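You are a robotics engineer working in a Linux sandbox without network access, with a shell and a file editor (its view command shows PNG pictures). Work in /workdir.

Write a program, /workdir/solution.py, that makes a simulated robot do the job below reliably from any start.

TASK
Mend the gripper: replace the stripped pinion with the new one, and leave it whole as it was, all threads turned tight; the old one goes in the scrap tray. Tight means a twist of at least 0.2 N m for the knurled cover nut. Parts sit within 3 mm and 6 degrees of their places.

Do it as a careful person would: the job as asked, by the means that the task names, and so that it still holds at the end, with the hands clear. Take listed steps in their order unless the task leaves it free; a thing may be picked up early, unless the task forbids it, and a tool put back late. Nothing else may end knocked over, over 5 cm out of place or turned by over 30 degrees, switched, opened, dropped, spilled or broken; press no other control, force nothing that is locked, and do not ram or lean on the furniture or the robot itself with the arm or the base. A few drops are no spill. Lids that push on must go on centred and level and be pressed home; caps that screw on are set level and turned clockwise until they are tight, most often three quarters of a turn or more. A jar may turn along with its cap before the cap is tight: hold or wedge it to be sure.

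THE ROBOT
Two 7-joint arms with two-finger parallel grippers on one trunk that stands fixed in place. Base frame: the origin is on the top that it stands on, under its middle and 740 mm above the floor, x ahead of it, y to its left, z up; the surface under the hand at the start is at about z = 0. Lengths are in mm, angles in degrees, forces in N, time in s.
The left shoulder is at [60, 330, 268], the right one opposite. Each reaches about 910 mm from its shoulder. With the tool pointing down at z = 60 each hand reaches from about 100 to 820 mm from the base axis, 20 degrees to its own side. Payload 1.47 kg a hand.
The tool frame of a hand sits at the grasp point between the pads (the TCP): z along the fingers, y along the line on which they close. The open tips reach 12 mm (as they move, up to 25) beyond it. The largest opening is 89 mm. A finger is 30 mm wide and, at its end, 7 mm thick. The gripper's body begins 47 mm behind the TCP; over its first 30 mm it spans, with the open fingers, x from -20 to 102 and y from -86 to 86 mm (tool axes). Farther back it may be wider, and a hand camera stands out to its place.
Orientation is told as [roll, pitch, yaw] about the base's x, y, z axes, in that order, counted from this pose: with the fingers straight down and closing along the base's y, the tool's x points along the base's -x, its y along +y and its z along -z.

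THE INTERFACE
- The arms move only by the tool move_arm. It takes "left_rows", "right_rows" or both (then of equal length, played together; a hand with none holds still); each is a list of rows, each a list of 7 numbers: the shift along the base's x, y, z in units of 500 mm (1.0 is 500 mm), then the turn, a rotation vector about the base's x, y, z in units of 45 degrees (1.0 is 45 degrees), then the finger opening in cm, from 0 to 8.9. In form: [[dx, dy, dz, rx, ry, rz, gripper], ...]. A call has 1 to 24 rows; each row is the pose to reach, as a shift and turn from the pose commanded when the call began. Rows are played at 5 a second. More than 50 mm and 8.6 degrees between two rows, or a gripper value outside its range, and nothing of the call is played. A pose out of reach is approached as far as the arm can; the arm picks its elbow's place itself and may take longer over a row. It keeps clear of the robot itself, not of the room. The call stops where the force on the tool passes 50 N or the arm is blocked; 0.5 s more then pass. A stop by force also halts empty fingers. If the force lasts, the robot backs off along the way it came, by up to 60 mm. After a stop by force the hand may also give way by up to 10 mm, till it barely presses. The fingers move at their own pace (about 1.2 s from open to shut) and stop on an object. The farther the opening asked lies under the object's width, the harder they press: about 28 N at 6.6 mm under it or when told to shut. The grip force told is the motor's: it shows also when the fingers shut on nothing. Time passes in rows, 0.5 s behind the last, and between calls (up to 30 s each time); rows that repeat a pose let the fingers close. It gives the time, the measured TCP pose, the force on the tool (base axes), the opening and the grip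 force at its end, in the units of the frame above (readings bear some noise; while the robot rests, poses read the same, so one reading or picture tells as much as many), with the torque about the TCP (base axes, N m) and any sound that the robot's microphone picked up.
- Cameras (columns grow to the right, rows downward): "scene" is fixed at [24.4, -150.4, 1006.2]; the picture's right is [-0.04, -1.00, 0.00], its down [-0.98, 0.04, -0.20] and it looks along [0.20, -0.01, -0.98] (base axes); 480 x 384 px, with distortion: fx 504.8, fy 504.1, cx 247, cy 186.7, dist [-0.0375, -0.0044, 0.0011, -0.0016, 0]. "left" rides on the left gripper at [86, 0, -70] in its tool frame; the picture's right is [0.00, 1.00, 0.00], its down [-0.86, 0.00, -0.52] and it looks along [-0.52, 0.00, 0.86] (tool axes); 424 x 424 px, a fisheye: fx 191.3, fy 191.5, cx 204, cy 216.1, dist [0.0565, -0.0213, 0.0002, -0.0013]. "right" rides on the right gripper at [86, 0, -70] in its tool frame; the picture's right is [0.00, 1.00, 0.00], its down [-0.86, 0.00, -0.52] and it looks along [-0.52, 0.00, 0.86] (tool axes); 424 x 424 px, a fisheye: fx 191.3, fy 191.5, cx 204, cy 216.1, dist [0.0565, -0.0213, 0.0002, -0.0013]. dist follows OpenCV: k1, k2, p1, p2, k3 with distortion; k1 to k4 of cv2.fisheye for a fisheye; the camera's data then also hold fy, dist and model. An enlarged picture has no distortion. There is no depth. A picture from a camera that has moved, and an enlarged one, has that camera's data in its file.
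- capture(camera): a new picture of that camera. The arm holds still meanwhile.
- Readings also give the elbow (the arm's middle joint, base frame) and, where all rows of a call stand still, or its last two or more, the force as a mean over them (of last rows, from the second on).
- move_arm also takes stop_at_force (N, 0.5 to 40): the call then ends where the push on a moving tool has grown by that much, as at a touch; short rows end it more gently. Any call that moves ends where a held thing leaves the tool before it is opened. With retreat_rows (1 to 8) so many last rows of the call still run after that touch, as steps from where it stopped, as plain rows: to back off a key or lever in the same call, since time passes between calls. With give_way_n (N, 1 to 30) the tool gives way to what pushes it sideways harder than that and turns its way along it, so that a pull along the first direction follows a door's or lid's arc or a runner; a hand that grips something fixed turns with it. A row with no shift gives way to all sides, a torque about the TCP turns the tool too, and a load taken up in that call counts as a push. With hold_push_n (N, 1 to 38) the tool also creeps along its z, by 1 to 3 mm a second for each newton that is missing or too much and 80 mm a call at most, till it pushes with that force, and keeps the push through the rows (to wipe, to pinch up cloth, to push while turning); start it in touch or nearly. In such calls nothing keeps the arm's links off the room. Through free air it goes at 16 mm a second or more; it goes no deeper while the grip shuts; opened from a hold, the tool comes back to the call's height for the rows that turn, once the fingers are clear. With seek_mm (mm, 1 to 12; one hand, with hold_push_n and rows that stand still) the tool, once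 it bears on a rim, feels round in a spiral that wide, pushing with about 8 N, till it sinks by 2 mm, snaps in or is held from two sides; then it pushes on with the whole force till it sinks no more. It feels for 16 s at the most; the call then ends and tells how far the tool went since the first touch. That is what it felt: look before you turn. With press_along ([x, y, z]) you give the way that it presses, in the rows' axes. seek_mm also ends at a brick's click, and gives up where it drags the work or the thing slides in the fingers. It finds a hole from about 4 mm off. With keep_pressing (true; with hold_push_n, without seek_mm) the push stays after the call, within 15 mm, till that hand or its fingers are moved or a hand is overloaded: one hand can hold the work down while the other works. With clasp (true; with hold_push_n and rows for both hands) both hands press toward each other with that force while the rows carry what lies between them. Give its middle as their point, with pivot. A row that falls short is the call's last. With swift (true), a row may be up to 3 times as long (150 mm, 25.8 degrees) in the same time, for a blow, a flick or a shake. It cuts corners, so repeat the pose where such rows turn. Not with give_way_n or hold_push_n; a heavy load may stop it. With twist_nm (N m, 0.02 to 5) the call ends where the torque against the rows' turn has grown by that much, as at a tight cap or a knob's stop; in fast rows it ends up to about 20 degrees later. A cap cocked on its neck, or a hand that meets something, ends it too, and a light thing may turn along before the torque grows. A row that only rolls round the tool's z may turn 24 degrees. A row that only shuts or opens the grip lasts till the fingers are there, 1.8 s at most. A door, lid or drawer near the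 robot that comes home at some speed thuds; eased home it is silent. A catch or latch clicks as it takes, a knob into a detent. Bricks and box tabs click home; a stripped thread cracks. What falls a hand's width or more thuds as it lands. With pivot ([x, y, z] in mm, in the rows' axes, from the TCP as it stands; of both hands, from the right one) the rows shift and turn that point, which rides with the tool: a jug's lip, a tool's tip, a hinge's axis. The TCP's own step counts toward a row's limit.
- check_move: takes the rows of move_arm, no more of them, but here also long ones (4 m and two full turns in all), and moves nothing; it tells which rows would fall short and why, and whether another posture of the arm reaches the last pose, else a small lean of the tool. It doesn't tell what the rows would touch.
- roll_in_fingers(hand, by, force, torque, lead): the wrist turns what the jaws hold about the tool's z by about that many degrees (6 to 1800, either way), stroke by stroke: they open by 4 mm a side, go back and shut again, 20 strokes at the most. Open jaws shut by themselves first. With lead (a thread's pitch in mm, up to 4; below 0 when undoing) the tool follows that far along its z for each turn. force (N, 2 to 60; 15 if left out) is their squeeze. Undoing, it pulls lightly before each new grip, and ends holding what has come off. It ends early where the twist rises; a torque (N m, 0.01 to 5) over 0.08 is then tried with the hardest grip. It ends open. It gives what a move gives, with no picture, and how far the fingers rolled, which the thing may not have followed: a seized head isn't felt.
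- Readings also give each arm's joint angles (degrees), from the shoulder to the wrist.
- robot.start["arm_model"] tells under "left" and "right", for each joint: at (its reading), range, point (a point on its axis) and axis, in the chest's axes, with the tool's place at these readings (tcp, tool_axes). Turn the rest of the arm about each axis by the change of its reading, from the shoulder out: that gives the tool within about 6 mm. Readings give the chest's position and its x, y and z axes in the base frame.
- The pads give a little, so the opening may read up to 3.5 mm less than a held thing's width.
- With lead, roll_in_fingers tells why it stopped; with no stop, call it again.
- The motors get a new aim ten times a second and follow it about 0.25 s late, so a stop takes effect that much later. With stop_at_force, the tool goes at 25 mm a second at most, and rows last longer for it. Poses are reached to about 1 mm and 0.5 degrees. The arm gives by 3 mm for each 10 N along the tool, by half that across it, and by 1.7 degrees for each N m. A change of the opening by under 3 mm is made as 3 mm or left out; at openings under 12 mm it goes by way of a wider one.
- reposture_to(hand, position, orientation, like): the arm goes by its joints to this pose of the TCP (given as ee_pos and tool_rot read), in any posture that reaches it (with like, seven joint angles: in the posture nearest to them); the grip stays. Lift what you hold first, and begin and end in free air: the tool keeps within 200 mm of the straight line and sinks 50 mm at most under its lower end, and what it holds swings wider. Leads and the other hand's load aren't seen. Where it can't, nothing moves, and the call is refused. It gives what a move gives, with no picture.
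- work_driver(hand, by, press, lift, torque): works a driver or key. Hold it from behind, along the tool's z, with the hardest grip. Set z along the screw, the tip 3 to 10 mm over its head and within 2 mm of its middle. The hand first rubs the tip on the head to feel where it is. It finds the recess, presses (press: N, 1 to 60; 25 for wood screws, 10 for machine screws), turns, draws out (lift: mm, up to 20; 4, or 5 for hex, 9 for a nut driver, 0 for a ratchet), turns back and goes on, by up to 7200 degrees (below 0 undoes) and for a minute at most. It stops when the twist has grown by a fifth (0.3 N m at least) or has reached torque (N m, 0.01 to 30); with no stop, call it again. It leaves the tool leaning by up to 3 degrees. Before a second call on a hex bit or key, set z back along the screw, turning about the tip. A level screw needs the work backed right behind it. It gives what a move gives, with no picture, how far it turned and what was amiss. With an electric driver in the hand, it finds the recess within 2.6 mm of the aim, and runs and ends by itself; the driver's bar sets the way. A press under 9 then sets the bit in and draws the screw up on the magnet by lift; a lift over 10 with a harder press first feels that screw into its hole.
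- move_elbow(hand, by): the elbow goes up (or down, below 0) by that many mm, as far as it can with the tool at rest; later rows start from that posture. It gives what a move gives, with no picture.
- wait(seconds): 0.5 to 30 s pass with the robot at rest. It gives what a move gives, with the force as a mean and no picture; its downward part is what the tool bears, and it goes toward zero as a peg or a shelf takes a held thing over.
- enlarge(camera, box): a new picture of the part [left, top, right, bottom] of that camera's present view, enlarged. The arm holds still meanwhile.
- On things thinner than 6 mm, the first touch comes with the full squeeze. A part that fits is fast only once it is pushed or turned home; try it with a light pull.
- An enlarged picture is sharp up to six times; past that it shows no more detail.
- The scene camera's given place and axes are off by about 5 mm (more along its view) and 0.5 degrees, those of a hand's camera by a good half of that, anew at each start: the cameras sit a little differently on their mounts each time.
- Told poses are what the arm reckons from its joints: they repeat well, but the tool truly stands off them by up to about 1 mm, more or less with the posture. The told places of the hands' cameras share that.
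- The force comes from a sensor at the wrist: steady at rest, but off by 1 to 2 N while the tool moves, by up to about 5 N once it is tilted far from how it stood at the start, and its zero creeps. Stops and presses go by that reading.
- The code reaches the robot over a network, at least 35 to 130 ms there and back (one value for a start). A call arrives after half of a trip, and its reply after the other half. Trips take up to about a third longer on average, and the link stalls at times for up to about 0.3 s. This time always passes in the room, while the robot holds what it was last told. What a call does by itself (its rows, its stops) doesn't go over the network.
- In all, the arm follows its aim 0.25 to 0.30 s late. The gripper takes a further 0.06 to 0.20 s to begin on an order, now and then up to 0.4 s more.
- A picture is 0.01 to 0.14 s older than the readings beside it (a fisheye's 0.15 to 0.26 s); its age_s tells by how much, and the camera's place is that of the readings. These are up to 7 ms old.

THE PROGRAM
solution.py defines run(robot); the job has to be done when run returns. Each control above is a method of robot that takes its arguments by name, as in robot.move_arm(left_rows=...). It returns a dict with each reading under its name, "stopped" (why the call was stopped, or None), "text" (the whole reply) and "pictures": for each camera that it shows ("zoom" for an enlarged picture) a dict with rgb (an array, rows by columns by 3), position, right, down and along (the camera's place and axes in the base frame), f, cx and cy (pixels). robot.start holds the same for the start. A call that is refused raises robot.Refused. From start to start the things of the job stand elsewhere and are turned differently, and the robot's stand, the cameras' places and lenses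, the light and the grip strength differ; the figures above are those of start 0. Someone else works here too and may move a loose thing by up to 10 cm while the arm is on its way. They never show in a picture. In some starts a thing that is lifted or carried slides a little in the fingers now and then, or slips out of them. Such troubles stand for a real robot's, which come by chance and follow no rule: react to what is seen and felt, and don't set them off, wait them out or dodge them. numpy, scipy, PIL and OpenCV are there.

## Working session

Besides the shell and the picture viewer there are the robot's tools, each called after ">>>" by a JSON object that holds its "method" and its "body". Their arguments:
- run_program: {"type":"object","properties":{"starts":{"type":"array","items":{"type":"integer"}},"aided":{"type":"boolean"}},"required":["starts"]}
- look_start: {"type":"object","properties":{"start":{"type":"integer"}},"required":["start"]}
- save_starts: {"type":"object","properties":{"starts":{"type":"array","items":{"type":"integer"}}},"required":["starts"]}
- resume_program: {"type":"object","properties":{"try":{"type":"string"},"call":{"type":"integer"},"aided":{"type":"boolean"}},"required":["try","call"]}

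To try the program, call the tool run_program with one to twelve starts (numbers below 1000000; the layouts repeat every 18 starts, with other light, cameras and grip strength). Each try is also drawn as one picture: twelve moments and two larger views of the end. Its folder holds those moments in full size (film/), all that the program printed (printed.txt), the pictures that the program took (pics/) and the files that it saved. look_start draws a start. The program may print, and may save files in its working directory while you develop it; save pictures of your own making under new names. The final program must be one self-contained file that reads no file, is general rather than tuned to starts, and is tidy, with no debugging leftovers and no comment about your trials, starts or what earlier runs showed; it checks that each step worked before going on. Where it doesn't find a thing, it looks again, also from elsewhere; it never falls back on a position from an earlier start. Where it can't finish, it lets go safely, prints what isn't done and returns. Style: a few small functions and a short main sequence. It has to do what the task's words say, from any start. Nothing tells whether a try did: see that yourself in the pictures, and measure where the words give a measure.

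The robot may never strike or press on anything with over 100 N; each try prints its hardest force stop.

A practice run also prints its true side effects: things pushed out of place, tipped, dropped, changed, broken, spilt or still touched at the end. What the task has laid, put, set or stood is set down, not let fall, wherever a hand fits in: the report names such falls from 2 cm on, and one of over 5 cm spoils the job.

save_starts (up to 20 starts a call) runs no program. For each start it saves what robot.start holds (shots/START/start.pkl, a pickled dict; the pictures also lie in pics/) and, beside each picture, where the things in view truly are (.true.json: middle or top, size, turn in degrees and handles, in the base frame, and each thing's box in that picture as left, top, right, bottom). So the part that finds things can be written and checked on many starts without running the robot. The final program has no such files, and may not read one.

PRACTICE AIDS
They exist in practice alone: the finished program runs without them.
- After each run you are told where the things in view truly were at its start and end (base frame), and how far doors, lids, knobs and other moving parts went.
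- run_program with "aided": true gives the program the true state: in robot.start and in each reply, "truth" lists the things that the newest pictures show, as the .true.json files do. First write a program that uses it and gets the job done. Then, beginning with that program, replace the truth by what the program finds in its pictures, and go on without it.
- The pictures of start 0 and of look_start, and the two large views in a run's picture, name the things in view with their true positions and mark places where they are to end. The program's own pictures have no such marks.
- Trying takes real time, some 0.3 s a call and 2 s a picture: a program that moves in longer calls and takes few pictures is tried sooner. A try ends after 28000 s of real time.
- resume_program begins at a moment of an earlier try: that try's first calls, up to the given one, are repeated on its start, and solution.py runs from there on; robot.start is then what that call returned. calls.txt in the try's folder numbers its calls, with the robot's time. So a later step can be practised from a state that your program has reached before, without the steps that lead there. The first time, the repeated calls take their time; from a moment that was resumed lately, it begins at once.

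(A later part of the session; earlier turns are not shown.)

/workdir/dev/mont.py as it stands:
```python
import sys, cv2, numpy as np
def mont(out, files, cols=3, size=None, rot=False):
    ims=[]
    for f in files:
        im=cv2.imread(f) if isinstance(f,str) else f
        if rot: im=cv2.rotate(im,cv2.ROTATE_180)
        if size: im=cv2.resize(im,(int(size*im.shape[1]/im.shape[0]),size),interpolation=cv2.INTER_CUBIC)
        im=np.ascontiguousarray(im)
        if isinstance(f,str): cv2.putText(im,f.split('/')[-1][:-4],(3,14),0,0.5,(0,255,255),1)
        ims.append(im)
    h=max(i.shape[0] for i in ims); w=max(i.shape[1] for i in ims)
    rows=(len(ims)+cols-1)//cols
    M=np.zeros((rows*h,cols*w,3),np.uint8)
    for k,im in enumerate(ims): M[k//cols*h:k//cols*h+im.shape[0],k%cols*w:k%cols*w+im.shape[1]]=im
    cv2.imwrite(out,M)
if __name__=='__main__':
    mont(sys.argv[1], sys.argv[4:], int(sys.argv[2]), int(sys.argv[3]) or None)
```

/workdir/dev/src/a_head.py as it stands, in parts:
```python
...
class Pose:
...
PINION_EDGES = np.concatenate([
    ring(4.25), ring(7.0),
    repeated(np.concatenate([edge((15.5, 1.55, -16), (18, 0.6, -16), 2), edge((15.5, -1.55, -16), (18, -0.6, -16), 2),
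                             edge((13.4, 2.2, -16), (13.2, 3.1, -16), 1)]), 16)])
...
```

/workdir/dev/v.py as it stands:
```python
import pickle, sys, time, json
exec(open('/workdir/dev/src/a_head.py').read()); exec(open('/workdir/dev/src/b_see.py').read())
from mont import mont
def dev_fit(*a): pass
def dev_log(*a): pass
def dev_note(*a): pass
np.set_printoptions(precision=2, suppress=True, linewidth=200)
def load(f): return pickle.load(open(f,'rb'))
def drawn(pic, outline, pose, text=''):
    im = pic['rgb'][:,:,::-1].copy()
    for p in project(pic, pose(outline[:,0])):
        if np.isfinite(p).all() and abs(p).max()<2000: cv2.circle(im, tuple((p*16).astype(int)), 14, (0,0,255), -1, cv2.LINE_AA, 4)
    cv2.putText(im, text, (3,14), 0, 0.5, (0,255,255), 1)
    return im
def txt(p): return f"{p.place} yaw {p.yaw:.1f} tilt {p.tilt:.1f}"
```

>>> {"method": "resume_program", "body": {"try": "011_start9", "call": 35, "aided": true}}

```text
start 9: the program ran to its end; ended at 167 s after 109 calls; force stops 0; side effects: gr nut0 is still touched; picture: runs/014_start9/film.png
truly, at the start (base frame, mm): gripper jaw middle [248.0, -2.0, 105.0], turned -90.0 degrees; gripper jaw middle [262.0, -58.0, 105.0], turned 90.0 degrees; new pinion middle [275.0, -145.0, 13.0], turned 44.0 degrees; gear cover middle [255.0, -30.0, 91.0], turned -90.0 degrees; knurled cover nut middle [208.0, -30.0, 93.0], turned -90.0 degrees; knurled cover nut middle [302.0, -30.0, 93.0], turned -90.0 degrees; stripped pinion middle [255.0, -30.0, 83.0], turned -90.0 degrees; scrap top [283.0, 156.0, 4.0], turned -72.0 degrees; leaflet middle [518.0, 5.0, 133.0], turned -85.0 degrees; scrap tray middle [283.0, 156.0, 14.0], turned -72.0 degrees
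truly, at the end (base frame, mm): gripper jaw middle [248.0, -2.0, 105.0], turned -90.0 degrees; gripper jaw middle [262.0, -58.0, 105.0], turned 90.0 degrees; new pinion middle [275.0, -145.0, 13.0], turned 44.0 degrees; gear cover middle [255.0, -30.0, 91.0], turned -90.0 degrees; knurled cover nut middle [208.0, -30.0, 93.0], turned -110.0 degrees; knurled cover nut middle [302.0, -30.0, 93.0], turned -90.0 degrees; stripped pinion middle [255.0, -30.0, 83.0], turned -90.0 degrees; scrap top [283.0, 156.0, 4.0], turned -72.0 degrees; scrap tray middle [283.0, 156.0, 14.0], turned -72.0 degrees; leaflet middle [518.0, 5.0, 133.0], turned -85.0 degrees
st_nm': 0.34} t 128.2 [208.0, -30.0, 113.0] yaw 39.3 w 25.7 g 28.5 F [-2.2, 1.6, 0.1] T [-0.04, 0.03, 0.09]
   TRUTH [{'centre': [208.0, -30.0, 93.0], 'yaw': -111.0, 'tilt': 0, 'foot_top_z': [86.0, 101.0]}]
shut t 134.0 [208.1, -29.9, 113.7] yaw -179.8 w 26.0 g 27.5 F [0.0, 2.5, -0.1] T [0.01, 0.0, 0.04]
roll -141 pace 23.5 {'twist_nm': 0.45} t 136.7 [208.1, -29.9, 112.9] yaw 39.1 w 25.7 g 27.9 F [-2.1, 2.0, -0.1] T [-0.04, 0.0, 0.08]
   TRUTH [{'centre': [208.0, -30.0, 93.0], 'yaw': -111.0, 'tilt': 0, 'foot_top_z': [86.0, 101.0]}]
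shut t 142.2 [208.5, -30.5, 115.0] yaw 150.2 w 25.7 g 27.8 F [0.5, 0.9, 0.3] T [0.01, -0.02, -0.04]
roll 6 pace 2 {'twist_nm': 0.1} t 143.1 [208.5, -30.5, 115.0] yaw 150.5 w 25.7 g 27.6 F [-0.1, -0.3, 0.0] T [-0.04, 0.0, 0.02] stopped in row 2 (left hand): the torque grew by the amount asked; the commanded pose is now the measured one
   TRUTH [{'centre': [208.0, -30.0, 93.0], 'yaw': -111.0, 'tilt': 0, 'foot_top_z': [86.0, 101.0]}]
shut t 147.5 [208.5, -30.5, 114.9] yaw 150.0 w 25.7 g 27.8 F [0.1, 0.3, 0.1] T [-0.05, 0.01, -0.01]
roll 6 pace 2 {'twist_nm': 0.15} t 148.4 [208.6, -30.5, 114.9] yaw 150.2 w 25.7 g 27.6 F [0.1, -0.1, 0.0] T [-0.04, 0.0, 0.07] stopped in row 2 (left hand): the torque grew by the amount asked; the commanded pose is now the measured one
   TRUTH [{'centre': [208.0, -30.0, 93.0], 'yaw': -111.0, 'tilt': 0, 'foot_top_z': [86.0, 101.0]}]
shut t 153.1 [208.6, -30.5, 114.9] yaw 149.9 w 25.7 g 28.4 F [-0.2, -0.1, -0.1] T [0.05, -0.09, -0.06]
roll 6 pace 2 {'twist_nm': 0.2} t 154.2 [208.6, -30.5, 114.9] yaw 151.7 w 25.7 g 27.5 F [0.1, -0.2, 0.0] T [-0.03, 0.02, 0.05] stopped in row 3 (left hand): the torque grew by the amount asked; the commanded pose is now the measured one
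   TRUTH [{'centre': [208.0, -30.0, 93.0], 'yaw': -111.0, 'tilt': 0, 'foot_top_z': [86.0, 101.0]}]
shut t 158.8 [208.6, -30.5, 114.8] yaw 150.1 w 25.7 g 27.8 F [0.1, -0.2, 0.2] T [-0.02, 0.02, 0.02]
roll 6 pace 2 {'twist_nm': 0.25} t 160.4 [208.6, -30.4, 114.7] yaw 155.6 w 26.0 g 27.8 F [0.3, 1.0, 0.7] T [0.01, -0.01, -0.18]
   TRUTH [{'centre': [208.0, -30.0, 93.0], 'yaw': -110.0, 'tilt': 0, 'foot_top_z': [86.0, 101.0]}]
shut t 165.0 [208.6, -30.5, 114.6] yaw 149.8 w 25.7 g 28.1 F [0.0, 0.2, 0.2] T [-0.08, 0.05, 0.0]
roll 6 pace 2 {'twist_nm': 0.3} t 166.7 [208.6, -30.4, 114.6] yaw 155.5 w 26.0 g 28.5 F [0.3, 1.0, 0.6] T [-0.13, 0.05, -0.17]
   TRUTH [{'centre': [208.0, -30.0, 93.0], 'yaw': -110.0, 'tilt': 0, 'foot_top_z': [86.0, 101.0]}]
```

```bash
cd /workdir; cat runs/014_start9/printed.txt | sed -e "s/'centre': \[208.0, -30.0, 93.0\], //; s/, 'tilt.*//; s/the commanded pose is now.*//" | cut -c1-260
```

```text
   TRUTH [{'yaw': -90.0
shut t 52.8 [208.1, -30.0, 115.8] yaw 179.9 w 26.0 g 28.1 F [-0.1, -1.6, 0.1] T [-0.04, -0.01, -0.01]
roll 20 pace 5 {} t 54.3 [208.0, -30.0, 115.8] yaw -159.9 w 26.0 g 27.7 F [0.0, -0.4, 0.5] T [0.0, 0.02, -0.01]
   TRUTH [{'yaw': -70.0
shut t 58.9 [208.0, -30.0, 115.7] yaw 179.8 w 26.0 g 27.6 F [-0.1, 0.2, 0.3] T [-0.03, 0.0, -0.02]
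roll -46 pace 2 {'twist_nm': 0.07} t 62.0 [208.0, -30.0, 115.7] yaw 168.5 w 26.0 g 28.0 F [0.2, 0.1, 0.1] T [-0.03, 0.02, -0.03] stopped in row 7 (left hand): the torque grew by the amount asked; 
   TRUTH [{'yaw': -81.0
shut t 66.6 [208.0, -30.0, 115.5] yaw -180.0 w 25.7 g 27.5 F [0.2, -0.5, 0.1] T [-0.02, 0.03, 0.0]
roll -30 pace 2 {'twist_nm': 0.1} t 69.7 [208.1, -30.0, 115.5] yaw 168.9 w 25.7 g 27.4 F [0.3, 0.3, 0.2] T [-0.03, 0.04, -0.04] stopped in row 7 (left hand): the torque grew by the amount asked; 
   TRUTH [{'yaw': -91.0
shut t 74.5 [208.1, -30.0, 115.4] yaw -179.8 w 26.0 g 27.6 F [0.2, 0.1, 0.0] T [-0.04, 0.03, 0.01]
roll -30 pace 2 {'twist_nm': 0.13} t 76.6 [208.2, -30.0, 115.3] yaw 173.7 w 26.0 g 28.0 F [-0.1, 0.4, 0.2] T [-0.08, -0.01, -0.07] stopped in row 4 (left hand): the torque grew by the amount asked; 
   TRUTH [{'yaw': -98.0
shut t 81.2 [208.0, -29.9, 115.2] yaw -179.9 w 25.7 g 28.1 F [0.1, -0.9, 0.0] T [0.0, 0.02, 0.01]
roll -30 pace 2 {'twist_nm': 0.16} t 82.4 [208.0, -29.9, 115.2] yaw 177.5 w 25.7 g 27.5 F [-0.3, 0.2, 0.2] T [-0.06, 0.0, -0.06] stopped in row 3 (left hand): the torque grew by the amount asked; 
   TRUTH [{'yaw': -101.0
shut t 87.0 [208.0, -29.9, 115.1] yaw 179.8 w 25.7 g 28.0 F [-0.4, 1.4, 1.3] T [-0.02, -0.04, -0.04]
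roll -40 pace 2 {'twist_nm': 0.2} t 88.1 [207.9, -29.9, 115.1] yaw 177.9 w 25.7 g 27.9 F [-0.1, 0.1, 0.3] T [0.0, 0.0, -0.12] stopped in row 3 (left hand): the torque grew by the amount asked; 
   TRUTH [{'yaw': -104.0
shut t 92.7 [207.9, -29.9, 115.0] yaw -179.9 w 25.7 g 28.3 F [0.1, -0.2, 0.1] T [-0.01, -0.01, 0.02]
roll -48 pace 4 {'twist_nm': 0.24} t 94.3 [208.2, -30.0, 115.0] yaw 170.3 w 25.7 g 28.0 F [0.0, 0.3, 0.3] T [-0.05, 0.03, -0.04] stopped in row 4 (left hand): the torque grew by the amount asked; 
   TRUTH [{'yaw': -107.0
shut t 99.2 [208.2, -29.9, 114.9] yaw 180.0 w 26.0 g 28.0 F [-0.1, 1.0, 0.4] T [-0.03, -0.03, 0.03]
roll -48 pace 8 {'twist_nm': 0.24} t 100.3 [208.4, -30.0, 114.8] yaw 170.8 w 25.7 g 27.9 F [0.0, 0.6, 0.5] T [-0.03, 0.04, -0.06] stopped in row 3 (left hand): the torque grew by the amount asked; 
   TRUTH [{'yaw': -108.0
shut t 104.9 [208.3, -29.9, 114.7] yaw -180.0 w 26.0 g 28.0 F [0.3, -0.4, 0.2] T [-0.07, 0.02, 0.02]
roll -48 pace 8 {'twist_nm': 0.28} t 106.0 [208.4, -30.0, 114.7] yaw 169.4 w 25.7 g 27.7 F [-0.1, 0.2, 0.3] T [-0.02, 0.0, 0.0] stopped in row 3 (left hand): the torque grew by the amount asked; 
   TRUTH [{'yaw': -108.0
shut t 110.7 [208.5, -29.9, 114.2] yaw 179.9 w 26.0 g 27.9 F [0.0, 0.5, 0.4] T [-0.01, -0.02, -0.01]
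roll -96 pace 16 {'twist_nm': 0.28} t 112.7 [208.3, -30.5, 114.4] yaw 120.8 w 26.0 g 28.4 F [-0.7, 0.5, 0.4] T [0.01, -0.07, -0.06] stopped in row 6 (left hand): the torque grew by the amount asked; 
   TRUTH [{'yaw': -110.0
shut t 117.7 [208.4, -30.0, 113.9] yaw -179.8 w 26.0 g 27.4 F [0.0, 3.1, 0.7] T [0.01, 0.0, -0.01]
roll -96 pace 16 {'twist_nm': 0.34} t 120.3 [208.0, -30.4, 113.0] yaw 84.1 w 25.7 g 27.9 F [-2.1, 1.2, -0.1] T [-0.03, -0.01, 0.1]
   TRUTH [{'yaw': -110.0
shut t 125.6 [208.3, -29.7, 114.1] yaw 179.9 w 26.0 g 27.4 F [0.5, 1.0, 0.1] T [-0.02, 0.07, 0.05]
roll -141 pace 23.5 {'twist_nm': 0.34} t 128.2 [208.0, -30.0, 113.0] yaw 39.3 w 25.7 g 28.5 F [-2.2, 1.6, 0.1] T [-0.04, 0.03, 0.09]
   TRUTH [{'yaw': -111.0
shut t 134.0 [208.1, -29.9, 113.7] yaw -179.8 w 26.0 g 27.5 F [0.0, 2.5, -0.1] T [0.01, 0.0, 0.04]
roll -141 pace 23.5 {'twist_nm': 0.45} t 136.7 [208.1, -29.9, 112.9] yaw 39.1 w 25.7 g 27.9 F [-2.1, 2.0, -0.1] T [-0.04, 0.0, 0.08]
   TRUTH [{'yaw': -111.0
shut t 142.2 [208.5, -30.5, 115.0] yaw 150.2 w 25.7 g 27.8 F [0.5, 0.9, 0.3] T [0.01, -0.02, -0.04]
roll 6 pace 2 {'twist_nm': 0.1} t 143.1 [208.5, -30.5, 115.0] yaw 150.5 w 25.7 g 27.6 F [-0.1, -0.3, 0.0] T [-0.04, 0.0, 0.02] stopped in row 2 (left hand): the torque grew by the amount asked; 
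   TRUTH [{'yaw': -111.0
shut t 147.5 [208.5, -30.5, 114.9] yaw 150.0 w 25.7 g 27.8 F [0.1, 0.3, 0.1] T [-0.05, 0.01, -0.01]
roll 6 pace 2 {'twist_nm': 0.15} t 148.4 [208.6, -30.5, 114.9] yaw 150.2 w 25.7 g 27.6 F [0.1, -0.1, 0.0] T [-0.04, 0.0, 0.07] stopped in row 2 (left hand): the torque grew by the amount asked; 
   TRUTH [{'yaw': -111.0
shut t 153.1 [208.6, -30.5, 114.9] yaw 149.9 w 25.7 g 28.4 F [-0.2, -0.1, -0.1] T [0.05, -0.09, -0.06]
roll 6 pace 2 {'twist_nm': 0.2} t 154.2 [208.6, -30.5, 114.9] yaw 151.7 w 25.7 g 27.5 F [0.1, -0.2, 0.0] T [-0.03, 0.02, 0.05] stopped in row 3 (left hand): the torque grew by the amount asked; 
   TRUTH [{'yaw': -111.0
shut t 158.8 [208.6, -30.5, 114.8] yaw 150.1 w 25.7 g 27.8 F [0.1, -0.2, 0.2] T [-0.02, 0.02, 0.02]
roll 6 pace 2 {'twist_nm': 0.25} t 160.4 [208.6, -30.4, 114.7] yaw 155.6 w 26.0 g 27.8 F [0.3, 1.0, 0.7] T [0.01, -0.01, -0.18]
   TRUTH [{'yaw': -110.0
shut t 165.0 [208.6, -30.5, 114.6] yaw 149.8 w 25.7 g 28.1 F [0.0, 0.2, 0.2] T [-0.08, 0.05, 0.0]
roll 6 pace 2 {'twist_nm': 0.3} t 166.7 [208.6, -30.4, 114.6] yaw 155.5 w 26.0 g 28.5 F [0.3, 1.0, 0.6] T [-0.13, 0.05, -0.17]
   TRUTH [{'yaw': -110.0
```

```bash
cd /workdir; cat > dev/exp/gripforce.py <<'EOF'
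def run(robot):
    robot.move_arm(left_rows=[[0, 0, 0, 0, 0, 0, 0]], right_rows=[[0, 0, 0, 0, 0, 0, 0]])
    d = robot.wait(seconds=0.5)
    print(d['left_grasp_force'], d['right_grasp_force'], d['left_width'])
EOF
cp dev/exp/gripforce.py solution.py
```

```text
(no output)
```

>>> {"method": "run_program", "body": {"starts": [0,1,2,3,4,5,6,7,8,9,10,11], "aided": true}}

```text
start 0: the program ran to its end; ended at 3 s after 2 calls; force stops 0; side effects: none; picture: runs/015_start0/film.png
truly, at the start (base frame, mm): gripper jaw middle [298.0, -152.0, 105.0], turned -90.0 degrees; gripper jaw middle [312.0, -208.0, 105.0], turned 90.0 degrees; new pinion middle [329.0, -365.0, 13.0], turned 102.0 degrees; gear cover middle [305.0, -180.0, 91.0], turned -90.0 degrees; knurled cover nut middle [258.0, -180.0, 93.0], turned -90.0 degrees; knurled cover nut middle [352.0, -180.0, 93.0], turned -90.0 degrees; stripped pinion middle [305.0, -180.0, 83.0], turned -90.0 degrees; scrap top [227.0, -1.0, 4.0], turned -79.0 degrees; leaflet middle [520.0, -124.0, 133.0], turned -90.0 degrees; scrap tray middle [227.0, -1.0, 14.0], turned -79.0 degrees
truly, at the end (base frame, mm): gripper jaw middle [298.0, -152.0, 105.0], turned -90.0 degrees; gripper jaw middle [312.0, -208.0, 105.0], turned 90.0 degrees; new pinion middle [329.0, -365.0, 13.0], turned 102.0 degrees; gear cover middle [305.0, -180.0, 91.0], turned -90.0 degrees; knurled cover nut middle [258.0, -180.0, 93.0], turned -90.0 degrees; knurled cover nut middle [352.0, -180.0, 93.0], turned -90.0 degrees; stripped pinion middle [305.0, -180.0, 83.0], turned -90.0 degrees; scrap top [227.0, -1.0, 4.0], turned -79.0 degrees; leaflet middle [520.0, -124.0, 133.0], turned -90.0 degrees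; scrap tray middle [227.0, -1.0, 14.0], turned -79.0 degrees
20.4 23.0 0.0

start 1: the program ran to its end; ended at 3 s after 2 calls; force stops 0; side effects: none; picture: runs/015_start1/film.png
truly, at the start (base frame, mm): gripper jaw middle [298.0, 48.0, 105.0], turned -90.0 degrees; gripper jaw middle [312.0, -8.0, 105.0], turned 90.0 degrees; new pinion middle [428.0, -300.0, 13.0], turned 108.0 degrees; gear cover middle [305.0, 20.0, 91.0], turned -90.0 degrees; knurled cover nut middle [258.0, 20.0, 93.0], turned -90.0 degrees; knurled cover nut middle [352.0, 20.0, 93.0], turned -90.0 degrees; stripped pinion middle [305.0, 20.0, 83.0], turned -90.0 degrees; scrap top [232.0, 322.0, 4.0], turned -111.0 degrees; leaflet middle [554.0, -18.0, 133.0], turned -80.0 degrees; scrap tray middle [232.0, 322.0, 14.0], turned -111.0 degrees
truly, at the end (base frame, mm): gripper jaw middle [298.0, 48.0, 105.0], turned -90.0 degrees; gripper jaw middle [312.0, -8.0, 105.0], turned 90.0 degrees; new pinion middle [428.0, -300.0, 13.0], turned 108.0 degrees; gear cover middle [305.0, 20.0, 91.0], turned -90.0 degrees; knurled cover nut middle [258.0, 20.0, 93.0], turned -90.0 degrees; knurled cover nut middle [352.0, 20.0, 93.0], turned -90.0 degrees; stripped pinion middle [305.0, 20.0, 83.0], turned -90.0 degrees; scrap top [232.0, 322.0, 4.0], turned -111.0 degrees; leaflet middle [554.0, -18.0, 133.0], turned -80.0 degrees; scrap tray middle [232.0, 322.0, 14.0], turned -111.0 degrees
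20.5 23.0 0.0

start 2: the program ran to its end; ended at 3 s after 2 calls; force stops 0; side effects: none; picture: runs/015_start2/film.png
truly, at the start (base frame, mm): gripper jaw middle [298.0, -52.0, 105.0], turned -90.0 degrees; gripper jaw middle [312.0, -108.0, 105.0], turned 90.0 degrees; new pinion middle [189.0, -214.0, 13.0], turned 69.0 degrees; gear cover middle [305.0, -80.0, 91.0], turned -90.0 degrees; knurled cover nut middle [258.0, -80.0, 93.0], turned -90.0 degrees; knurled cover nut middle [352.0, -80.0, 93.0], turned -90.0 degrees; stripped pinion middle [305.0, -80.0, 83.0], turned -90.0 degrees; scrap top [228.0, 182.0, 4.0], turned -69.0 degrees; leaflet middle [559.0, -22.0, 133.0], turned -87.0 degrees; scrap tray middle [228.0, 182.0, 14.0], turned -69.0 degrees
truly, at the end (base frame, mm): gripper jaw middle [298.0, -52.0, 105.0], turned -90.0 degrees; gripper jaw middle [312.0, -108.0, 105.0], turned 90.0 degrees; new pinion middle [189.0, -214.0, 13.0], turned 69.0 degrees; gear cover middle [305.0, -80.0, 91.0], turned -90.0 degrees; knurled cover nut middle [258.0, -80.0, 93.0], turned -90.0 degrees; knurled cover nut middle [352.0, -80.0, 93.0], turned -90.0 degrees; stripped pinion middle [305.0, -80.0, 83.0], turned -90.0 degrees; scrap top [228.0, 182.0, 4.0], turned -69.0 degrees; leaflet middle [559.0, -22.0, 133.0], turned -87.0 degrees; scrap tray middle [228.0, 182.0, 14.0], turned -69.0 degrees
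17.5 16.8 0.0

start 3: the program ran to its end; ended at 3 s after 2 calls; force stops 0; side effects: none; picture: runs/015_start3/film.png
truly, at the start (base frame, mm): gripper jaw middle [348.0, -102.0, 105.0], turned -90.0 degrees; gripper jaw middle [362.0, -158.0, 105.0], turned 90.0 degrees; new pinion middle [171.0, -173.0, 13.0], turned 30.0 degrees; gear cover middle [355.0, -130.0, 91.0], turned -90.0 degrees; knurled cover nut middle [308.0, -130.0, 93.0], turned -90.0 degrees; knurled cover nut middle [402.0, -130.0, 93.0], turned -90.0 degrees; stripped pinion middle [355.0, -130.0, 83.0], turned -90.0 degrees; scrap top [521.0, 120.0, 4.0], turned -101.0 degrees; scrap tray middle [521.0, 120.0, 14.0], turned -101.0 degrees; leaflet middle [586.0, -210.0, 133.0], turned -103.0 degrees
truly, at the end (base frame, mm): gripper jaw middle [348.0, -102.0, 105.0], turned -90.0 degrees; gripper jaw middle [362.0, -158.0, 105.0], turned 90.0 degrees; new pinion middle [171.0, -173.0, 13.0], turned 30.0 degrees; gear cover middle [355.0, -130.0, 91.0], turned -90.0 degrees; knurled cover nut middle [308.0, -130.0, 93.0], turned -90.0 degrees; knurled cover nut middle [402.0, -130.0, 93.0], turned -90.0 degrees; stripped pinion middle [355.0, -130.0, 83.0], turned -90.0 degrees; scrap top [521.0, 120.0, 4.0], turned -101.0 degrees; scrap tray middle [521.0, 120.0, 14.0], turned -101.0 degrees; leaflet middle [586.0, -210.0, 133.0], turned -103.0 degrees
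23.1 20.0 0.0

start 4: the program ran to its end; ended at 3 s after 2 calls; force stops 0; side effects: none; picture: runs/015_start4/film.png
truly, at the start (base frame, mm): gripper jaw middle [198.0, -202.0, 105.0], turned -90.0 degrees; gripper jaw middle [212.0, -258.0, 105.0], turned 90.0 degrees; new pinion middle [404.0, -409.0, 13.0], turned -155.0 degrees; gear cover middle [205.0, -230.0, 91.0], turned -90.0 degrees; knurled cover nut middle [158.0, -230.0, 93.0], turned -90.0 degrees; knurled cover nut middle [252.0, -230.0, 93.0], turned -90.0 degrees; stripped pinion middle [205.0, -230.0, 83.0], turned -90.0 degrees; scrap top [136.0, -84.0, 4.0], turned -74.0 degrees; leaflet middle [480.0, -136.0, 133.0], turned -85.0 degrees
truly, at the end (base frame, mm): gripper jaw middle [198.0, -202.0, 105.0], turned -90.0 degrees; gripper jaw middle [212.0, -258.0, 105.0], turned 90.0 degrees; new pinion middle [404.0, -409.0, 13.0], turned -155.0 degrees; gear cover middle [205.0, -230.0, 91.0], turned -90.0 degrees; knurled cover nut middle [158.0, -230.0, 93.0], turned -90.0 degrees; knurled cover nut middle [252.0, -230.0, 93.0], turned -90.0 degrees; stripped pinion middle [205.0, -230.0, 83.0], turned -90.0 degrees; scrap top [136.0, -84.0, 4.0], turned -74.0 degrees; leaflet middle [480.0, -136.0, 133.0], turned -85.0 degrees
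22.4 21.4 0.0

start 5: the program ran to its end; ended at 3 s after 2 calls; force stops 0; side effects: none; picture: runs/015_start5/film.png
truly, at the start (base frame, mm): gripper jaw middle [248.0, -2.0, 105.0], turned -90.0 degrees; gripper jaw middle [262.0, -58.0, 105.0], turned 90.0 degrees; new pinion middle [112.0, -169.0, 13.0], turned -113.0 degrees; gear cover middle [255.0, -30.0, 91.0], turned -90.0 degrees; knurled cover nut middle [208.0, -30.0, 93.0], turned -90.0 degrees; knurled cover nut middle [302.0, -30.0, 93.0], turned -90.0 degrees; stripped pinion middle [255.0, -30.0, 83.0], turned -90.0 degrees; scrap top [204.0, 147.0, 4.0], turned 164.0 degrees; leaflet middle [495.0, -43.0, 133.0], turned -94.0 degrees; scrap tray middle [204.0, 147.0, 14.0], turned 164.0 degrees
truly, at the end (base frame, mm): gripper jaw middle [248.0, -2.0, 105.0], turned -90.0 degrees; gripper jaw middle [262.0, -58.0, 105.0], turned 90.0 degrees; new pinion middle [112.0, -169.0, 13.0], turned -113.0 degrees; gear cover middle [255.0, -30.0, 91.0], turned -90.0 degrees; knurled cover nut middle [208.0, -30.0, 93.0], turned -90.0 degrees; knurled cover nut middle [302.0, -30.0, 93.0], turned -90.0 degrees; stripped pinion middle [255.0, -30.0, 83.0], turned -90.0 degrees; scrap top [204.0, 147.0, 4.0], turned 164.0 degrees; leaflet middle [495.0, -43.0, 133.0], turned -94.0 degrees; scrap tray middle [204.0, 147.0, 14.0], turned 164.0 degrees
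20.8 22.3 0.0

start 6: the program ran to its end; ended at 3 s after 2 calls; force stops 0; side effects: none; picture: runs/015_start6/film.png
truly, at the start (base frame, mm): gripper jaw middle [198.0, -152.0, 105.0], turned -90.0 degrees; gripper jaw middle [212.0, -208.0, 105.0], turned 90.0 degrees; new pinion middle [142.0, -54.0, 13.0], turned -109.0 degrees; gear cover middle [205.0, -180.0, 91.0], turned -90.0 degrees; knurled cover nut middle [158.0, -180.0, 93.0], turned -90.0 degrees; knurled cover nut middle [252.0, -180.0, 93.0], turned -90.0 degrees; stripped pinion middle [205.0, -180.0, 83.0], turned -90.0 degrees; scrap top [227.0, 104.0, 4.0], turned -90.0 degrees; leaflet middle [464.0, -243.0, 133.0], turned -91.0 degrees; scrap tray middle [227.0, 104.0, 14.0], turned -90.0 degrees
truly, at the end (base frame, mm): gripper jaw middle [198.0, -152.0, 105.0], turned -90.0 degrees; gripper jaw middle [212.0, -208.0, 105.0], turned 90.0 degrees; new pinion middle [142.0, -54.0, 13.0], turned -109.0 degrees; gear cover middle [205.0, -180.0, 91.0], turned -90.0 degrees; knurled cover nut middle [158.0, -180.0, 93.0], turned -90.0 degrees; knurled cover nut middle [252.0, -180.0, 93.0], turned -90.0 degrees; stripped pinion middle [205.0, -180.0, 83.0], turned -90.0 degrees; scrap top [227.0, 104.0, 4.0], turned -90.0 degrees; leaflet middle [464.0, -243.0, 133.0], turned -91.0 degrees; scrap tray middle [227.0, 104.0, 14.0], turned -90.0 degrees
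23.2 22.8 0.0

start 7: the program ran to its end; ended at 3 s after 2 calls; force stops 0; side effects: none; picture: runs/015_start7/film.png
truly, at the start (base frame, mm): gripper jaw middle [248.0, -2.0, 105.0], turned -90.0 degrees; gripper jaw middle [262.0, -58.0, 105.0], turned 90.0 degrees; new pinion middle [348.0, -253.0, 13.0], turned 173.0 degrees; gear cover middle [255.0, -30.0, 91.0], turned -90.0 degrees; knurled cover nut middle [208.0, -30.0, 93.0], turned -90.0 degrees; knurled cover nut middle [302.0, -30.0, 93.0], turned -90.0 degrees; stripped pinion middle [255.0, -30.0, 83.0], turned -90.0 degrees; scrap top [299.0, 114.0, 4.0], turned -169.0 degrees; leaflet middle [519.0, 53.0, 133.0], turned -92.0 degrees; scrap tray middle [299.0, 114.0, 14.0], turned -169.0 degrees
truly, at the end (base frame, mm): gripper jaw middle [248.0, -2.0, 105.0], turned -90.0 degrees; gripper jaw middle [262.0, -58.0, 105.0], turned 90.0 degrees; new pinion middle [348.0, -253.0, 13.0], turned 173.0 degrees; gear cover middle [255.0, -30.0, 91.0], turned -90.0 degrees; knurled cover nut middle [208.0, -30.0, 93.0], turned -90.0 degrees; knurled cover nut middle [302.0, -30.0, 93.0], turned -90.0 degrees; stripped pinion middle [255.0, -30.0, 83.0], turned -90.0 degrees; scrap top [299.0, 114.0, 4.0], turned -169.0 degrees; leaflet middle [519.0, 53.0, 133.0], turned -92.0 degrees; scrap tray middle [299.0, 114.0, 14.0], turned -169.0 degrees
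20.0 22.6 0.0

start 8: the program ran to its end; ended at 3 s after 2 calls; force stops 0; side effects: none; picture: runs/015_start8/film.png
truly, at the start (base frame, mm): gripper jaw middle [248.0, -2.0, 105.0], turned -90.0 degrees; gripper jaw middle [262.0, -58.0, 105.0], turned 90.0 degrees; new pinion middle [212.0, -203.0, 13.0], turned 27.0 degrees; gear cover middle [255.0, -30.0, 91.0], turned -90.0 degrees; knurled cover nut middle [208.0, -30.0, 93.0], turned -90.0 degrees; knurled cover nut middle [302.0, -30.0, 93.0], turned -90.0 degrees; stripped pinion middle [255.0, -30.0, 83.0], turned -90.0 degrees; scrap top [214.0, 143.0, 4.0], turned -152.0 degrees; leaflet middle [456.0, -163.0, 133.0], turned -93.0 degrees; scrap tray middle [214.0, 143.0, 14.0], turned -152.0 degrees
truly, at the end (base frame, mm): gripper jaw middle [248.0, -2.0, 105.0], turned -90.0 degrees; gripper jaw middle [262.0, -58.0, 105.0], turned 90.0 degrees; new pinion middle [212.0, -203.0, 13.0], turned 27.0 degrees; gear cover middle [255.0, -30.0, 91.0], turned -90.0 degrees; knurled cover nut middle [208.0, -30.0, 93.0], turned -90.0 degrees; knurled cover nut middle [302.0, -30.0, 93.0], turned -90.0 degrees; stripped pinion middle [255.0, -30.0, 83.0], turned -90.0 degrees; scrap top [214.0, 143.0, 4.0], turned -152.0 degrees; leaflet middle [456.0, -163.0, 133.0], turned -93.0 degrees; scrap tray middle [214.0, 143.0, 14.0], turned -152.0 degrees
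21.6 18.0 0.0

start 9: the program ran to its end; ended at 3 s after 2 calls; force stops 0; side effects: none; picture: runs/015_start9/film.png
truly, at the start (base frame, mm): gripper jaw middle [248.0, -2.0, 105.0], turned -90.0 degrees; gripper jaw middle [262.0, -58.0, 105.0], turned 90.0 degrees; new pinion middle [275.0, -145.0, 13.0], turned 44.0 degrees; gear cover middle [255.0, -30.0, 91.0], turned -90.0 degrees; knurled cover nut middle [208.0, -30.0, 93.0], turned -90.0 degrees; knurled cover nut middle [302.0, -30.0, 93.0], turned -90.0 degrees; stripped pinion middle [255.0, -30.0, 83.0], turned -90.0 degrees; scrap top [283.0, 156.0, 4.0], turned -72.0 degrees; leaflet middle [518.0, 5.0, 133.0], turned -85.0 degrees; scrap tray middle [283.0, 156.0, 14.0], turned -72.0 degrees
truly, at the end (base frame, mm): gripper jaw middle [248.0, -2.0, 105.0], turned -90.0 degrees; gripper jaw middle [262.0, -58.0, 105.0], turned 90.0 degrees; new pinion middle [275.0, -145.0, 13.0], turned 44.0 degrees; gear cover middle [255.0, -30.0, 91.0], turned -90.0 degrees; knurled cover nut middle [208.0, -30.0, 93.0], turned -90.0 degrees; knurled cover nut middle [302.0, -30.0, 93.0], turned -90.0 degrees; stripped pinion middle [255.0, -30.0, 83.0], turned -90.0 degrees; scrap top [283.0, 156.0, 4.0], turned -72.0 degrees; leaflet middle [518.0, 5.0, 133.0], turned -85.0 degrees; scrap tray middle [283.0, 156.0, 14.0], turned -72.0 degrees
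18.0 18.0 0.0

start 10: the program ran to its end; ended at 3 s after 2 calls; force stops 0; side effects: none; picture: runs/015_start10/film.png
truly, at the start (base frame, mm): gripper jaw middle [283.0, -74.0, 105.0], turned -45.0 degrees; gripper jaw middle [333.0, -103.0, 105.0], turned 135.0 degrees; new pinion middle [289.0, -204.0, 13.0], turned -40.0 degrees; gear cover middle [308.0, -88.0, 91.0], turned -45.0 degrees; knurled cover nut middle [274.0, -122.0, 93.0], turned -45.0 degrees; knurled cover nut middle [341.0, -55.0, 93.0], turned -45.0 degrees; stripped pinion middle [308.0, -88.0, 83.0], turned -45.0 degrees; scrap top [174.0, 135.0, 4.0], turned -22.0 degrees; leaflet middle [552.0, 27.0, 133.0], turned -40.0 degrees
truly, at the end (base frame, mm): gripper jaw middle [283.0, -74.0, 105.0], turned -45.0 degrees; gripper jaw middle [333.0, -103.0, 105.0], turned 135.0 degrees; new pinion middle [289.0, -204.0, 13.0], turned -40.0 degrees; gear cover middle [308.0, -88.0, 91.0], turned -45.0 degrees; knurled cover nut middle [274.0, -122.0, 93.0], turned -45.0 degrees; knurled cover nut middle [341.0, -55.0, 93.0], turned -45.0 degrees; stripped pinion middle [308.0, -88.0, 83.0], turned -45.0 degrees; scrap top [174.0, 135.0, 4.0], turned -22.0 degrees; leaflet middle [552.0, 27.0, 133.0], turned -40.0 degrees
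13.8 17.3 0.0

start 11: the program ran to its end; ended at 3 s after 2 calls; force stops 0; side effects: none; picture: runs/015_start11/film.png
truly, at the start (base frame, mm): gripper jaw middle [248.0, -2.0, 105.0], turned -90.0 degrees; gripper jaw middle [262.0, -58.0, 105.0], turned 90.0 degrees; new pinion middle [329.0, -223.0, 13.0], turned 47.0 degrees; gear cover middle [255.0, -30.0, 91.0], turned -90.0 degrees; knurled cover nut middle [208.0, -30.0, 93.0], turned -90.0 degrees; knurled cover nut middle [302.0, -30.0, 93.0], turned -90.0 degrees; stripped pinion middle [255.0, -30.0, 83.0], turned -90.0 degrees; scrap top [240.0, 222.0, 4.0], turned -82.0 degrees; leaflet middle [536.0, -12.0, 133.0], turned -92.0 degrees; scrap tray middle [240.0, 222.0, 14.0], turned -82.0 degrees
truly, at the end (base frame, mm): gripper jaw middle [248.0, -2.0, 105.0], turned -90.0 degrees; gripper jaw middle [262.0, -58.0, 105.0], turned 90.0 degrees; new pinion middle [329.0, -223.0, 13.0], turned 47.0 degrees; gear cover middle [255.0, -30.0, 91.0], turned -90.0 degrees; knurled cover nut middle [208.0, -30.0, 93.0], turned -90.0 degrees; knurled cover nut middle [302.0, -30.0, 93.0], turned -90.0 degrees; stripped pinion middle [255.0, -30.0, 83.0], turned -90.0 degrees; scrap top [240.0, 222.0, 4.0], turned -82.0 degrees; leaflet middle [536.0, -12.0, 133.0], turned -92.0 degrees; scrap tray middle [240.0, 222.0, 14.0], turned -82.0 degrees
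14.5 18.2 0.0
```

```bash
cd /workdir; grep -h -E "FIT.*pinion|HOLD|SEAT" runs/011_start9/log.txt | head -40 | cut -c1-200; echo; grep -h -E "FIT.*pinion|HOLD|SEAT" runs/011_start11/log.txt | cut -c1-200 | head -60
```

```text
FIT fit014 stripped pinion guess [255.01 -29.93  96.  ] 89.93 -> [254.78 -30.22  96.  ] 90.1 score 0.5
FIT fit015 stripped pinion guess [254.78 -30.22  96.  ] 90.1 -> [254.9  -30.14  96.  ] 90.11 score 0.5
FIT fit016 stripped pinion guess [284.53 154.4   30.  ] -120.0 -> [284.55 153.88  30.  ] -120.19 score 0.55
FIT fit017 new pinion guess [ 276.01 -151.93   26.  ] 90.0 -> [ 274.85 -144.79   26.  ] 88.5 score 0.76
FIT fit018 new pinion guess [ 274.85 -144.79   26.  ] 88.5 -> [ 274.43 -144.94   26.  ] 88.59 score 0.72
FIT fit019 new pinion guess [254.95 -30.68 131.02] 89.99 -> [255.31 -34.31 134.07] 88.81 score 0.69
HOLD [  6.55  -0.   -11.19] -7.11 -> [ 2.6  -0.06 -7.83] -8.29
SEAT new pinion (0, 0, 0) touched True off [-0.13  0.01 21.37  0.18]
FIT fit020 new pinion guess [254.63 -29.49 133.98] 90.11 -> [254.49 -29.39 133.86] 94.19 score 0.71
HOLD [ 2.6  -0.06 -7.83] -8.29 -> [ 2.85  0.17 -7.95] -4.21
SEAT new pinion (0, 0, 0) touched True off [ 0.12 -0.14 20.75 -0.04]
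FIT fit021 new pinion guess [255.04 -29.13 133.46] 89.89 -> [255.08 -29.09 133.12] 88.38 score 0.68
HOLD [ 2.85  0.17 -7.95] -4.21 -> [ 2.98  0.12 -8.29] -5.72
SEAT new pinion (1, 0, 4) touched True off [ 0.37 -0.35 20.91 -0.05]
FIT fit022 new pinion guess [254.4  -28.86 133.71] 93.88 -> [254.45 -28.71 133.7 ] 91.41 score 0.71
HOLD [ 2.98  0.12 -8.29] -5.72 -> [ 3.24  0.12 -8.01] -8.19
SEAT new pinion (-1, 0, -4) touched True off [ 0.64 -0.55 19.49  0.08]
FIT fit023 new pinion guess [256.21 -30.87 133.8 ] 86.01 -> [256.23 -31.34 134.05] 85.54 score 0.72
HOLD [ 3.24  0.12 -8.01] -8.19 -> [ 2.76  0.14 -7.75] -8.66
SEAT new pinion (0, 1, 8) touched True off [-0.14 -0.16 21.35  0.21]
FIT fit024 new pinion guess [253.59 -29.59 134.35] 98.14 -> [253.27 -28.19 132.72] 98.15 score 0.71
HOLD [ 2.76  0.14 -7.75] -8.66 -> [ 4.1   0.08 -9.08] -8.65
SEAT new pinion (0, -1, -8) touched True off [-0.43 -0.36 18.72 -0.28]
FIT fit025 new pinion guess [ 354.83 -210.32   26.  ] -0.15 -> [ 356.65 -210.3    26.  ] 0.71 score 0.7
FIT fit026 new pinion guess [ 356.65 -210.3    26.  ] 0.71 -> [ 356.88 -210.37   26.  ] 0.65 score 0.71
FIT fit027 new pinion guess [ 356.88 -210.37   26.  ] 0.65 -> [ 356.51 -209.96   26.  ] 0.73 score 0.7
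FIT fit028 new pinion guess [255.36 -29.6  130.8 ] 89.84 -> [255.34 -31.74 133.67] 90.68 score 0.63
HOLD [ -0.2   0.  -11. ] 0.34 -> [-2.53  0.11 -8.13] 1.08
SEAT new pinion (0, 0, 0) touched True off [-0.27 -0.09 19.47 -0.25]
FIT fit029 new pinion guess [254.99 -28.87 133.05] 89.68 -> [254.98 -29.34 132.95] 89.91 score 0.56
HOLD [-2.53  0.11 -8.13] 1.08 -> [-2.9   0.01 -8.03] 1.31
SEAT new pinion (0, 0, 0) touched True off [ 0.01 -0.26 19.67 -0.12]
FIT fit030 new pinion guess [254.62 -29.64 133.15] 89.91 -> [254.6  -28.84 132.03] 89.98 score 0.58
HOLD [-2.9   0.01 -8.03] 1.31 -> [-2.    0.05 -8.96] 1.48
SEAT new pinion (1, 0, 4) touched True off [ 0.12 -0.47 18.44  0.25]
FIT fit031 new pinion guess [255.52 -28.36 132.53] 94.18 -> [255.59 -28.4  132.45] 92.09 score 0.66
HOLD [-2.    0.05 -8.96] 1.48 -> [-1.95 -0.12 -8.84] -0.61
SEAT new pinion (-1, 0, -4) touched True off [-0.01 -0.42  1.96 -0.04]
FIT fit032 new pinion guess [254.69 -30.73 133.46] 85.99 -> [254.56 -31.22 133.83] 88.58 score 0.57
HOLD [-1.95 -0.12 -8.84] -0.61 -> [-2.46 -0.02 -8.16] 2.08

FIT fit014 stripped pinion guess [254.85 -29.06  96.  ] 90.04 -> [254.59 -28.52  96.  ] 90.0 score 0.5
FIT fit015 stripped pinion guess [254.59 -28.52  96.  ] 90.0 -> [254.26 -28.61  96.  ] 89.82 score 0.52
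FIT fit016 stripped pinion guess [239.53 221.94  30.  ] 89.92 -> [239.47 221.98  30.  ] 89.68 score 0.56
FIT fit017 new pinion guess [ 327.85 -225.06   26.  ] 180.0 -> [ 328.77 -221.98   26.  ] -178.37 score 0.75
FIT fit018 new pinion guess [ 328.77 -221.98   26.  ] -178.37 -> [ 333.67 -218.99   26.  ] -178.79 score 0.02
FIT fit019 new pinion guess [ 258.85 -269.06   26.  ] 26.57 -> [ 260.88 -269.34   26.  ] 22.27 score 0.76
FIT fit020 new pinion guess [ 260.88 -269.34   26.  ] 22.27 -> [ 260.15 -269.19   26.  ] 22.39 score 0.72
FIT fit021 new pinion guess [255.02 -28.5  130.7 ] 89.99 -> [254.11 -31.7  135.41] 88.98 score 0.59
HOLD [ -0.1   0.  -11.4] 0.49 -> [-3.    0.67 -6.98] -0.52
SEAT new pinion (0, 0, 0) touched True off [-0.59 -1.36  3.52  0.24]
FIT fit022 new pinion guess [254.32 -28.67 135.7 ] 90.28 -> [254.22 -27.32 134.1 ] 92.31 score 0.61
HOLD [-3.    0.67 -6.98] -0.52 -> [-1.67  0.64 -8.3 ] 1.51
SEAT new pinion (0, 0, 0) touched True off [ 0.27 -0.6  18.5   0.07]
FIT fit023 new pinion guess [255.29 -29.99 134.8 ] 90.01 -> [255.28 -29.64 134.81] 90.01 score 0.58
HOLD [-1.67  0.64 -8.3 ] 1.51 -> [-1.63  0.63 -7.79] 1.41
SEAT new pinion (1, 0, 4) touched True off [-0.4  -1.2   2.91  0.17]
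FIT fit024 new pinion guess [254.52 -27.54 135.1 ] 94.21 -> [254.81 -27.12 134.29] 93.95 score 0.66
HOLD [-1.63  0.63 -7.79] 1.41 -> [-1.22  0.53 -8.51] 1.05
SEAT new pinion (-1, 0, -4) touched True off [ 0.02  0.29 18.19 -0.19]
FIT fit025 new pinion guess [254.66 -30.27 133.79] 86.35 -> [254.5  -30.43 133.61] 86.43 score 0.58
HOLD [-1.22  0.53 -8.51] 1.05 -> [-1.49  0.56 -8.39] 1.13
SEAT new pinion (0, 1, 8) touched True off [ 0.27 -0.09 11.91 -0.21]
FIT fit026 new pinion guess [253.72 -29.06 134.02] 97.83 -> [253.71 -28.71 133.72] 96.9 score 0.66
HOLD [-1.49  0.56 -8.39] 1.13 -> [-1.26  0.54 -8.38] 0.2
SEAT new pinion (0, -1, -8) touched True off [-0.06 -0.31 18.92 -0.24]
FIT fit027 new pinion guess [ 335.02 -208.34   26.  ] 90.1 -> [ 334.92 -207.49   26.  ] 90.29 score 0.71
FIT fit028 new pinion guess [ 334.92 -207.49   26.  ] 90.29 -> [ 335.35 -207.73   26.  ] 90.2 score 0.74
FIT fit029 new pinion guess [ 335.35 -207.73   26.  ] 90.2 -> [ 334.73 -207.24   26.  ] 90.31 score 0.74
FIT fit030 new pinion guess [254.94 -28.54 130.5 ] 90.31 -> [254.87 -31.09 133.7 ] 90.25 score 0.64
HOLD [ -1.05  -0.   -10.3 ] -7.09 -> [-3.25  0.45 -7.51] -7.15
SEAT new pinion (0, 0, 0) touched True off [ 0.11 -1.13 18.19  0.21]
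FIT fit031 new pinion guess [254.89 -28.95 134.68] 90.15 -> [254.75 -28.8  134.41] 90.44 score 0.61
HOLD [-3.25  0.45 -7.51] -7.15 -> [-3.08  0.57 -7.38] -6.96
SEAT new pinion (0, 0, 0) touched True off [ 0.46 -0.27 19.42  0.2 ]
FIT fit032 new pinion guess [254.54 -28.53 133.92] 90.34 -> [254.77 -28.83 133.76] 89.85 score 0.59
HOLD [-3.08  0.57 -7.38] -6.96 -> [-3.41  0.38 -7.24] -7.45
SEAT new pinion (1, 0, 4) touched True off [-0.14 -1.06 19.36 -0.19]
FIT fit033 new pinion guess [254.39 -28.29 133.15] 93.85 -> [254.18 -27.63 133.05] 94.16 score 0.59
HOLD [-3.41  0.38 -7.24] -7.45 -> [-2.89  0.59 -7.24] -7.24
SEAT new pinion (-1, 0, -4) touched True off [-0.18 -0.07 12.66  0.12]
FIT fit034 new pinion guess [254.58 -29.91 134.45] 86.16 -> [254.61 -30.   133.91] 85.86 score 0.6
HOLD [-2.89  0.59 -7.24] -7.24 -> [-2.99  0.57 -7.48] -7.54
SEAT new pinion (0, 1, 8) touched True off [ 0.41 -0.48 12.82 -0.18]
FIT fit035 new pinion guess [253.69 -29.08 133.69] 97.86 -> [253.77 -28.61 132.92] 98.09 score 0.62
HOLD [-2.99  0.57 -7.48] -7.54 -> [-2.65  0.39 -7.96] -7.31
SEAT new pinion (0, -1, -8) touched True off [-0.07 -0.49 18.84 -0.16]
FIT fit036 new pinion guess [ 334.43 -209.22   26.  ] -0.21 -> [ 335.74 -208.79   26.  ] -0.18 score 0.68
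FIT fit037 new pinion guess [ 335.74 -208.79   26.  ] -0.18 -> [ 335.48 -209.41   26.  ] -0.22 score 0.69
FIT fit038 new pinion guess [ 335.48 -209.41   26.  ] -0.22 -> [ 336.   -208.99   26.  ] -0.17 score 0.68
FIT fit039 new pinion guess [255.06 -28.55 130.9 ] 90.03 -> [254.62 -31.18 134.26] 90.14 score 0.61
HOLD [ -0.24   0.   -10.9 ] -7.37 -> [-2.66  0.77 -7.82] -7.16
SEAT new pinion (0, 0, 0) touched True off [ 0.22 -1.18 18.98 -0.3 ]
FIT fit040 new pinion guess [255.06 -29.83 133.78] 89.74 -> [255.15 -29.64 134.17] 90.36 score 0.57
HOLD [-2.66  0.77 -7.82] -7.16 -> [-2.47  0.77 -7.63] -6.54
SEAT new pinion (0, 0, 0) touched True off [ 0.27 -0.39 19.67 -0.18]
FIT fit041 new pinion guess [254.92 -28.54 134.07] 89.86 -> [254.91 -28.6  133.58] 89.21 score 0.59
HOLD [-2.47  0.77 -7.63] -6.54 -> [-2.56  0.57 -7.92] -7.19
SEAT new pinion (1, 0, 4) touched True off [-1.01 -0.36 20.28 -0.03]
FIT fit042 new pinion guess [253.72 -27.62 133.38] 94.11 -> [253.98 -27.29 133.17] 93.66 score 0.63
HOLD [-2.56  0.57 -7.92] -7.19 -> [-2.18  0.24 -7.93] -7.64
```

```bash
cd /workdir/dev; cat > t5.py <<'EOF'
from v import *
def P(t): return Pose(np.array(t[0]), Rotation.from_quat(t[1]))
ims=[]
for f in ['011_start9/fit018','011_start9/fit019','011_start9/fit028','011_start11/fit021','011_start11/fit030','011_start11/fit020']:
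    d=load(f'/workdir/runs/{f}.pkl'); pic=d['pic']; print(f, pic['rgb'].shape, pic['f'], pic['position'])
    im=pic['rgb'].astype(float); im=(255*(im/255)**0.6).astype(np.uint8)
    g = P(d['guess']) if d['options']['depth'] else P(d['pose'])
    ims.append(cv2.resize(drawn(dict(pic,rgb=im), PINION_EDGES[::2], g, f),(640,640)))
cv2.imwrite('m1.png', np.vstack([np.hstack(ims[:3]),np.hstack(ims[3:])]))
EOF
python3 t5.py
```

```text
011_start9/fit018 (424, 424, 3) 1102.9 [ 283.26 -240.23  162.79]
011_start9/fit019 (424, 424, 3) 812.6 [ 265.23 -126.06  217.  ]
011_start9/fit028 (424, 424, 3) 788.9 [ 253.12 -118.31  216.9 ]
011_start11/fit021 (424, 424, 3) 791.8 [ 251.63 -111.01  210.91]
011_start11/fit030 (424, 424, 3) 783.2 [ 263.16 -109.47  209.6 ]
011_start11/fit020 (424, 424, 3) 1104.8 [ 289.05 -347.11  154.91]
```

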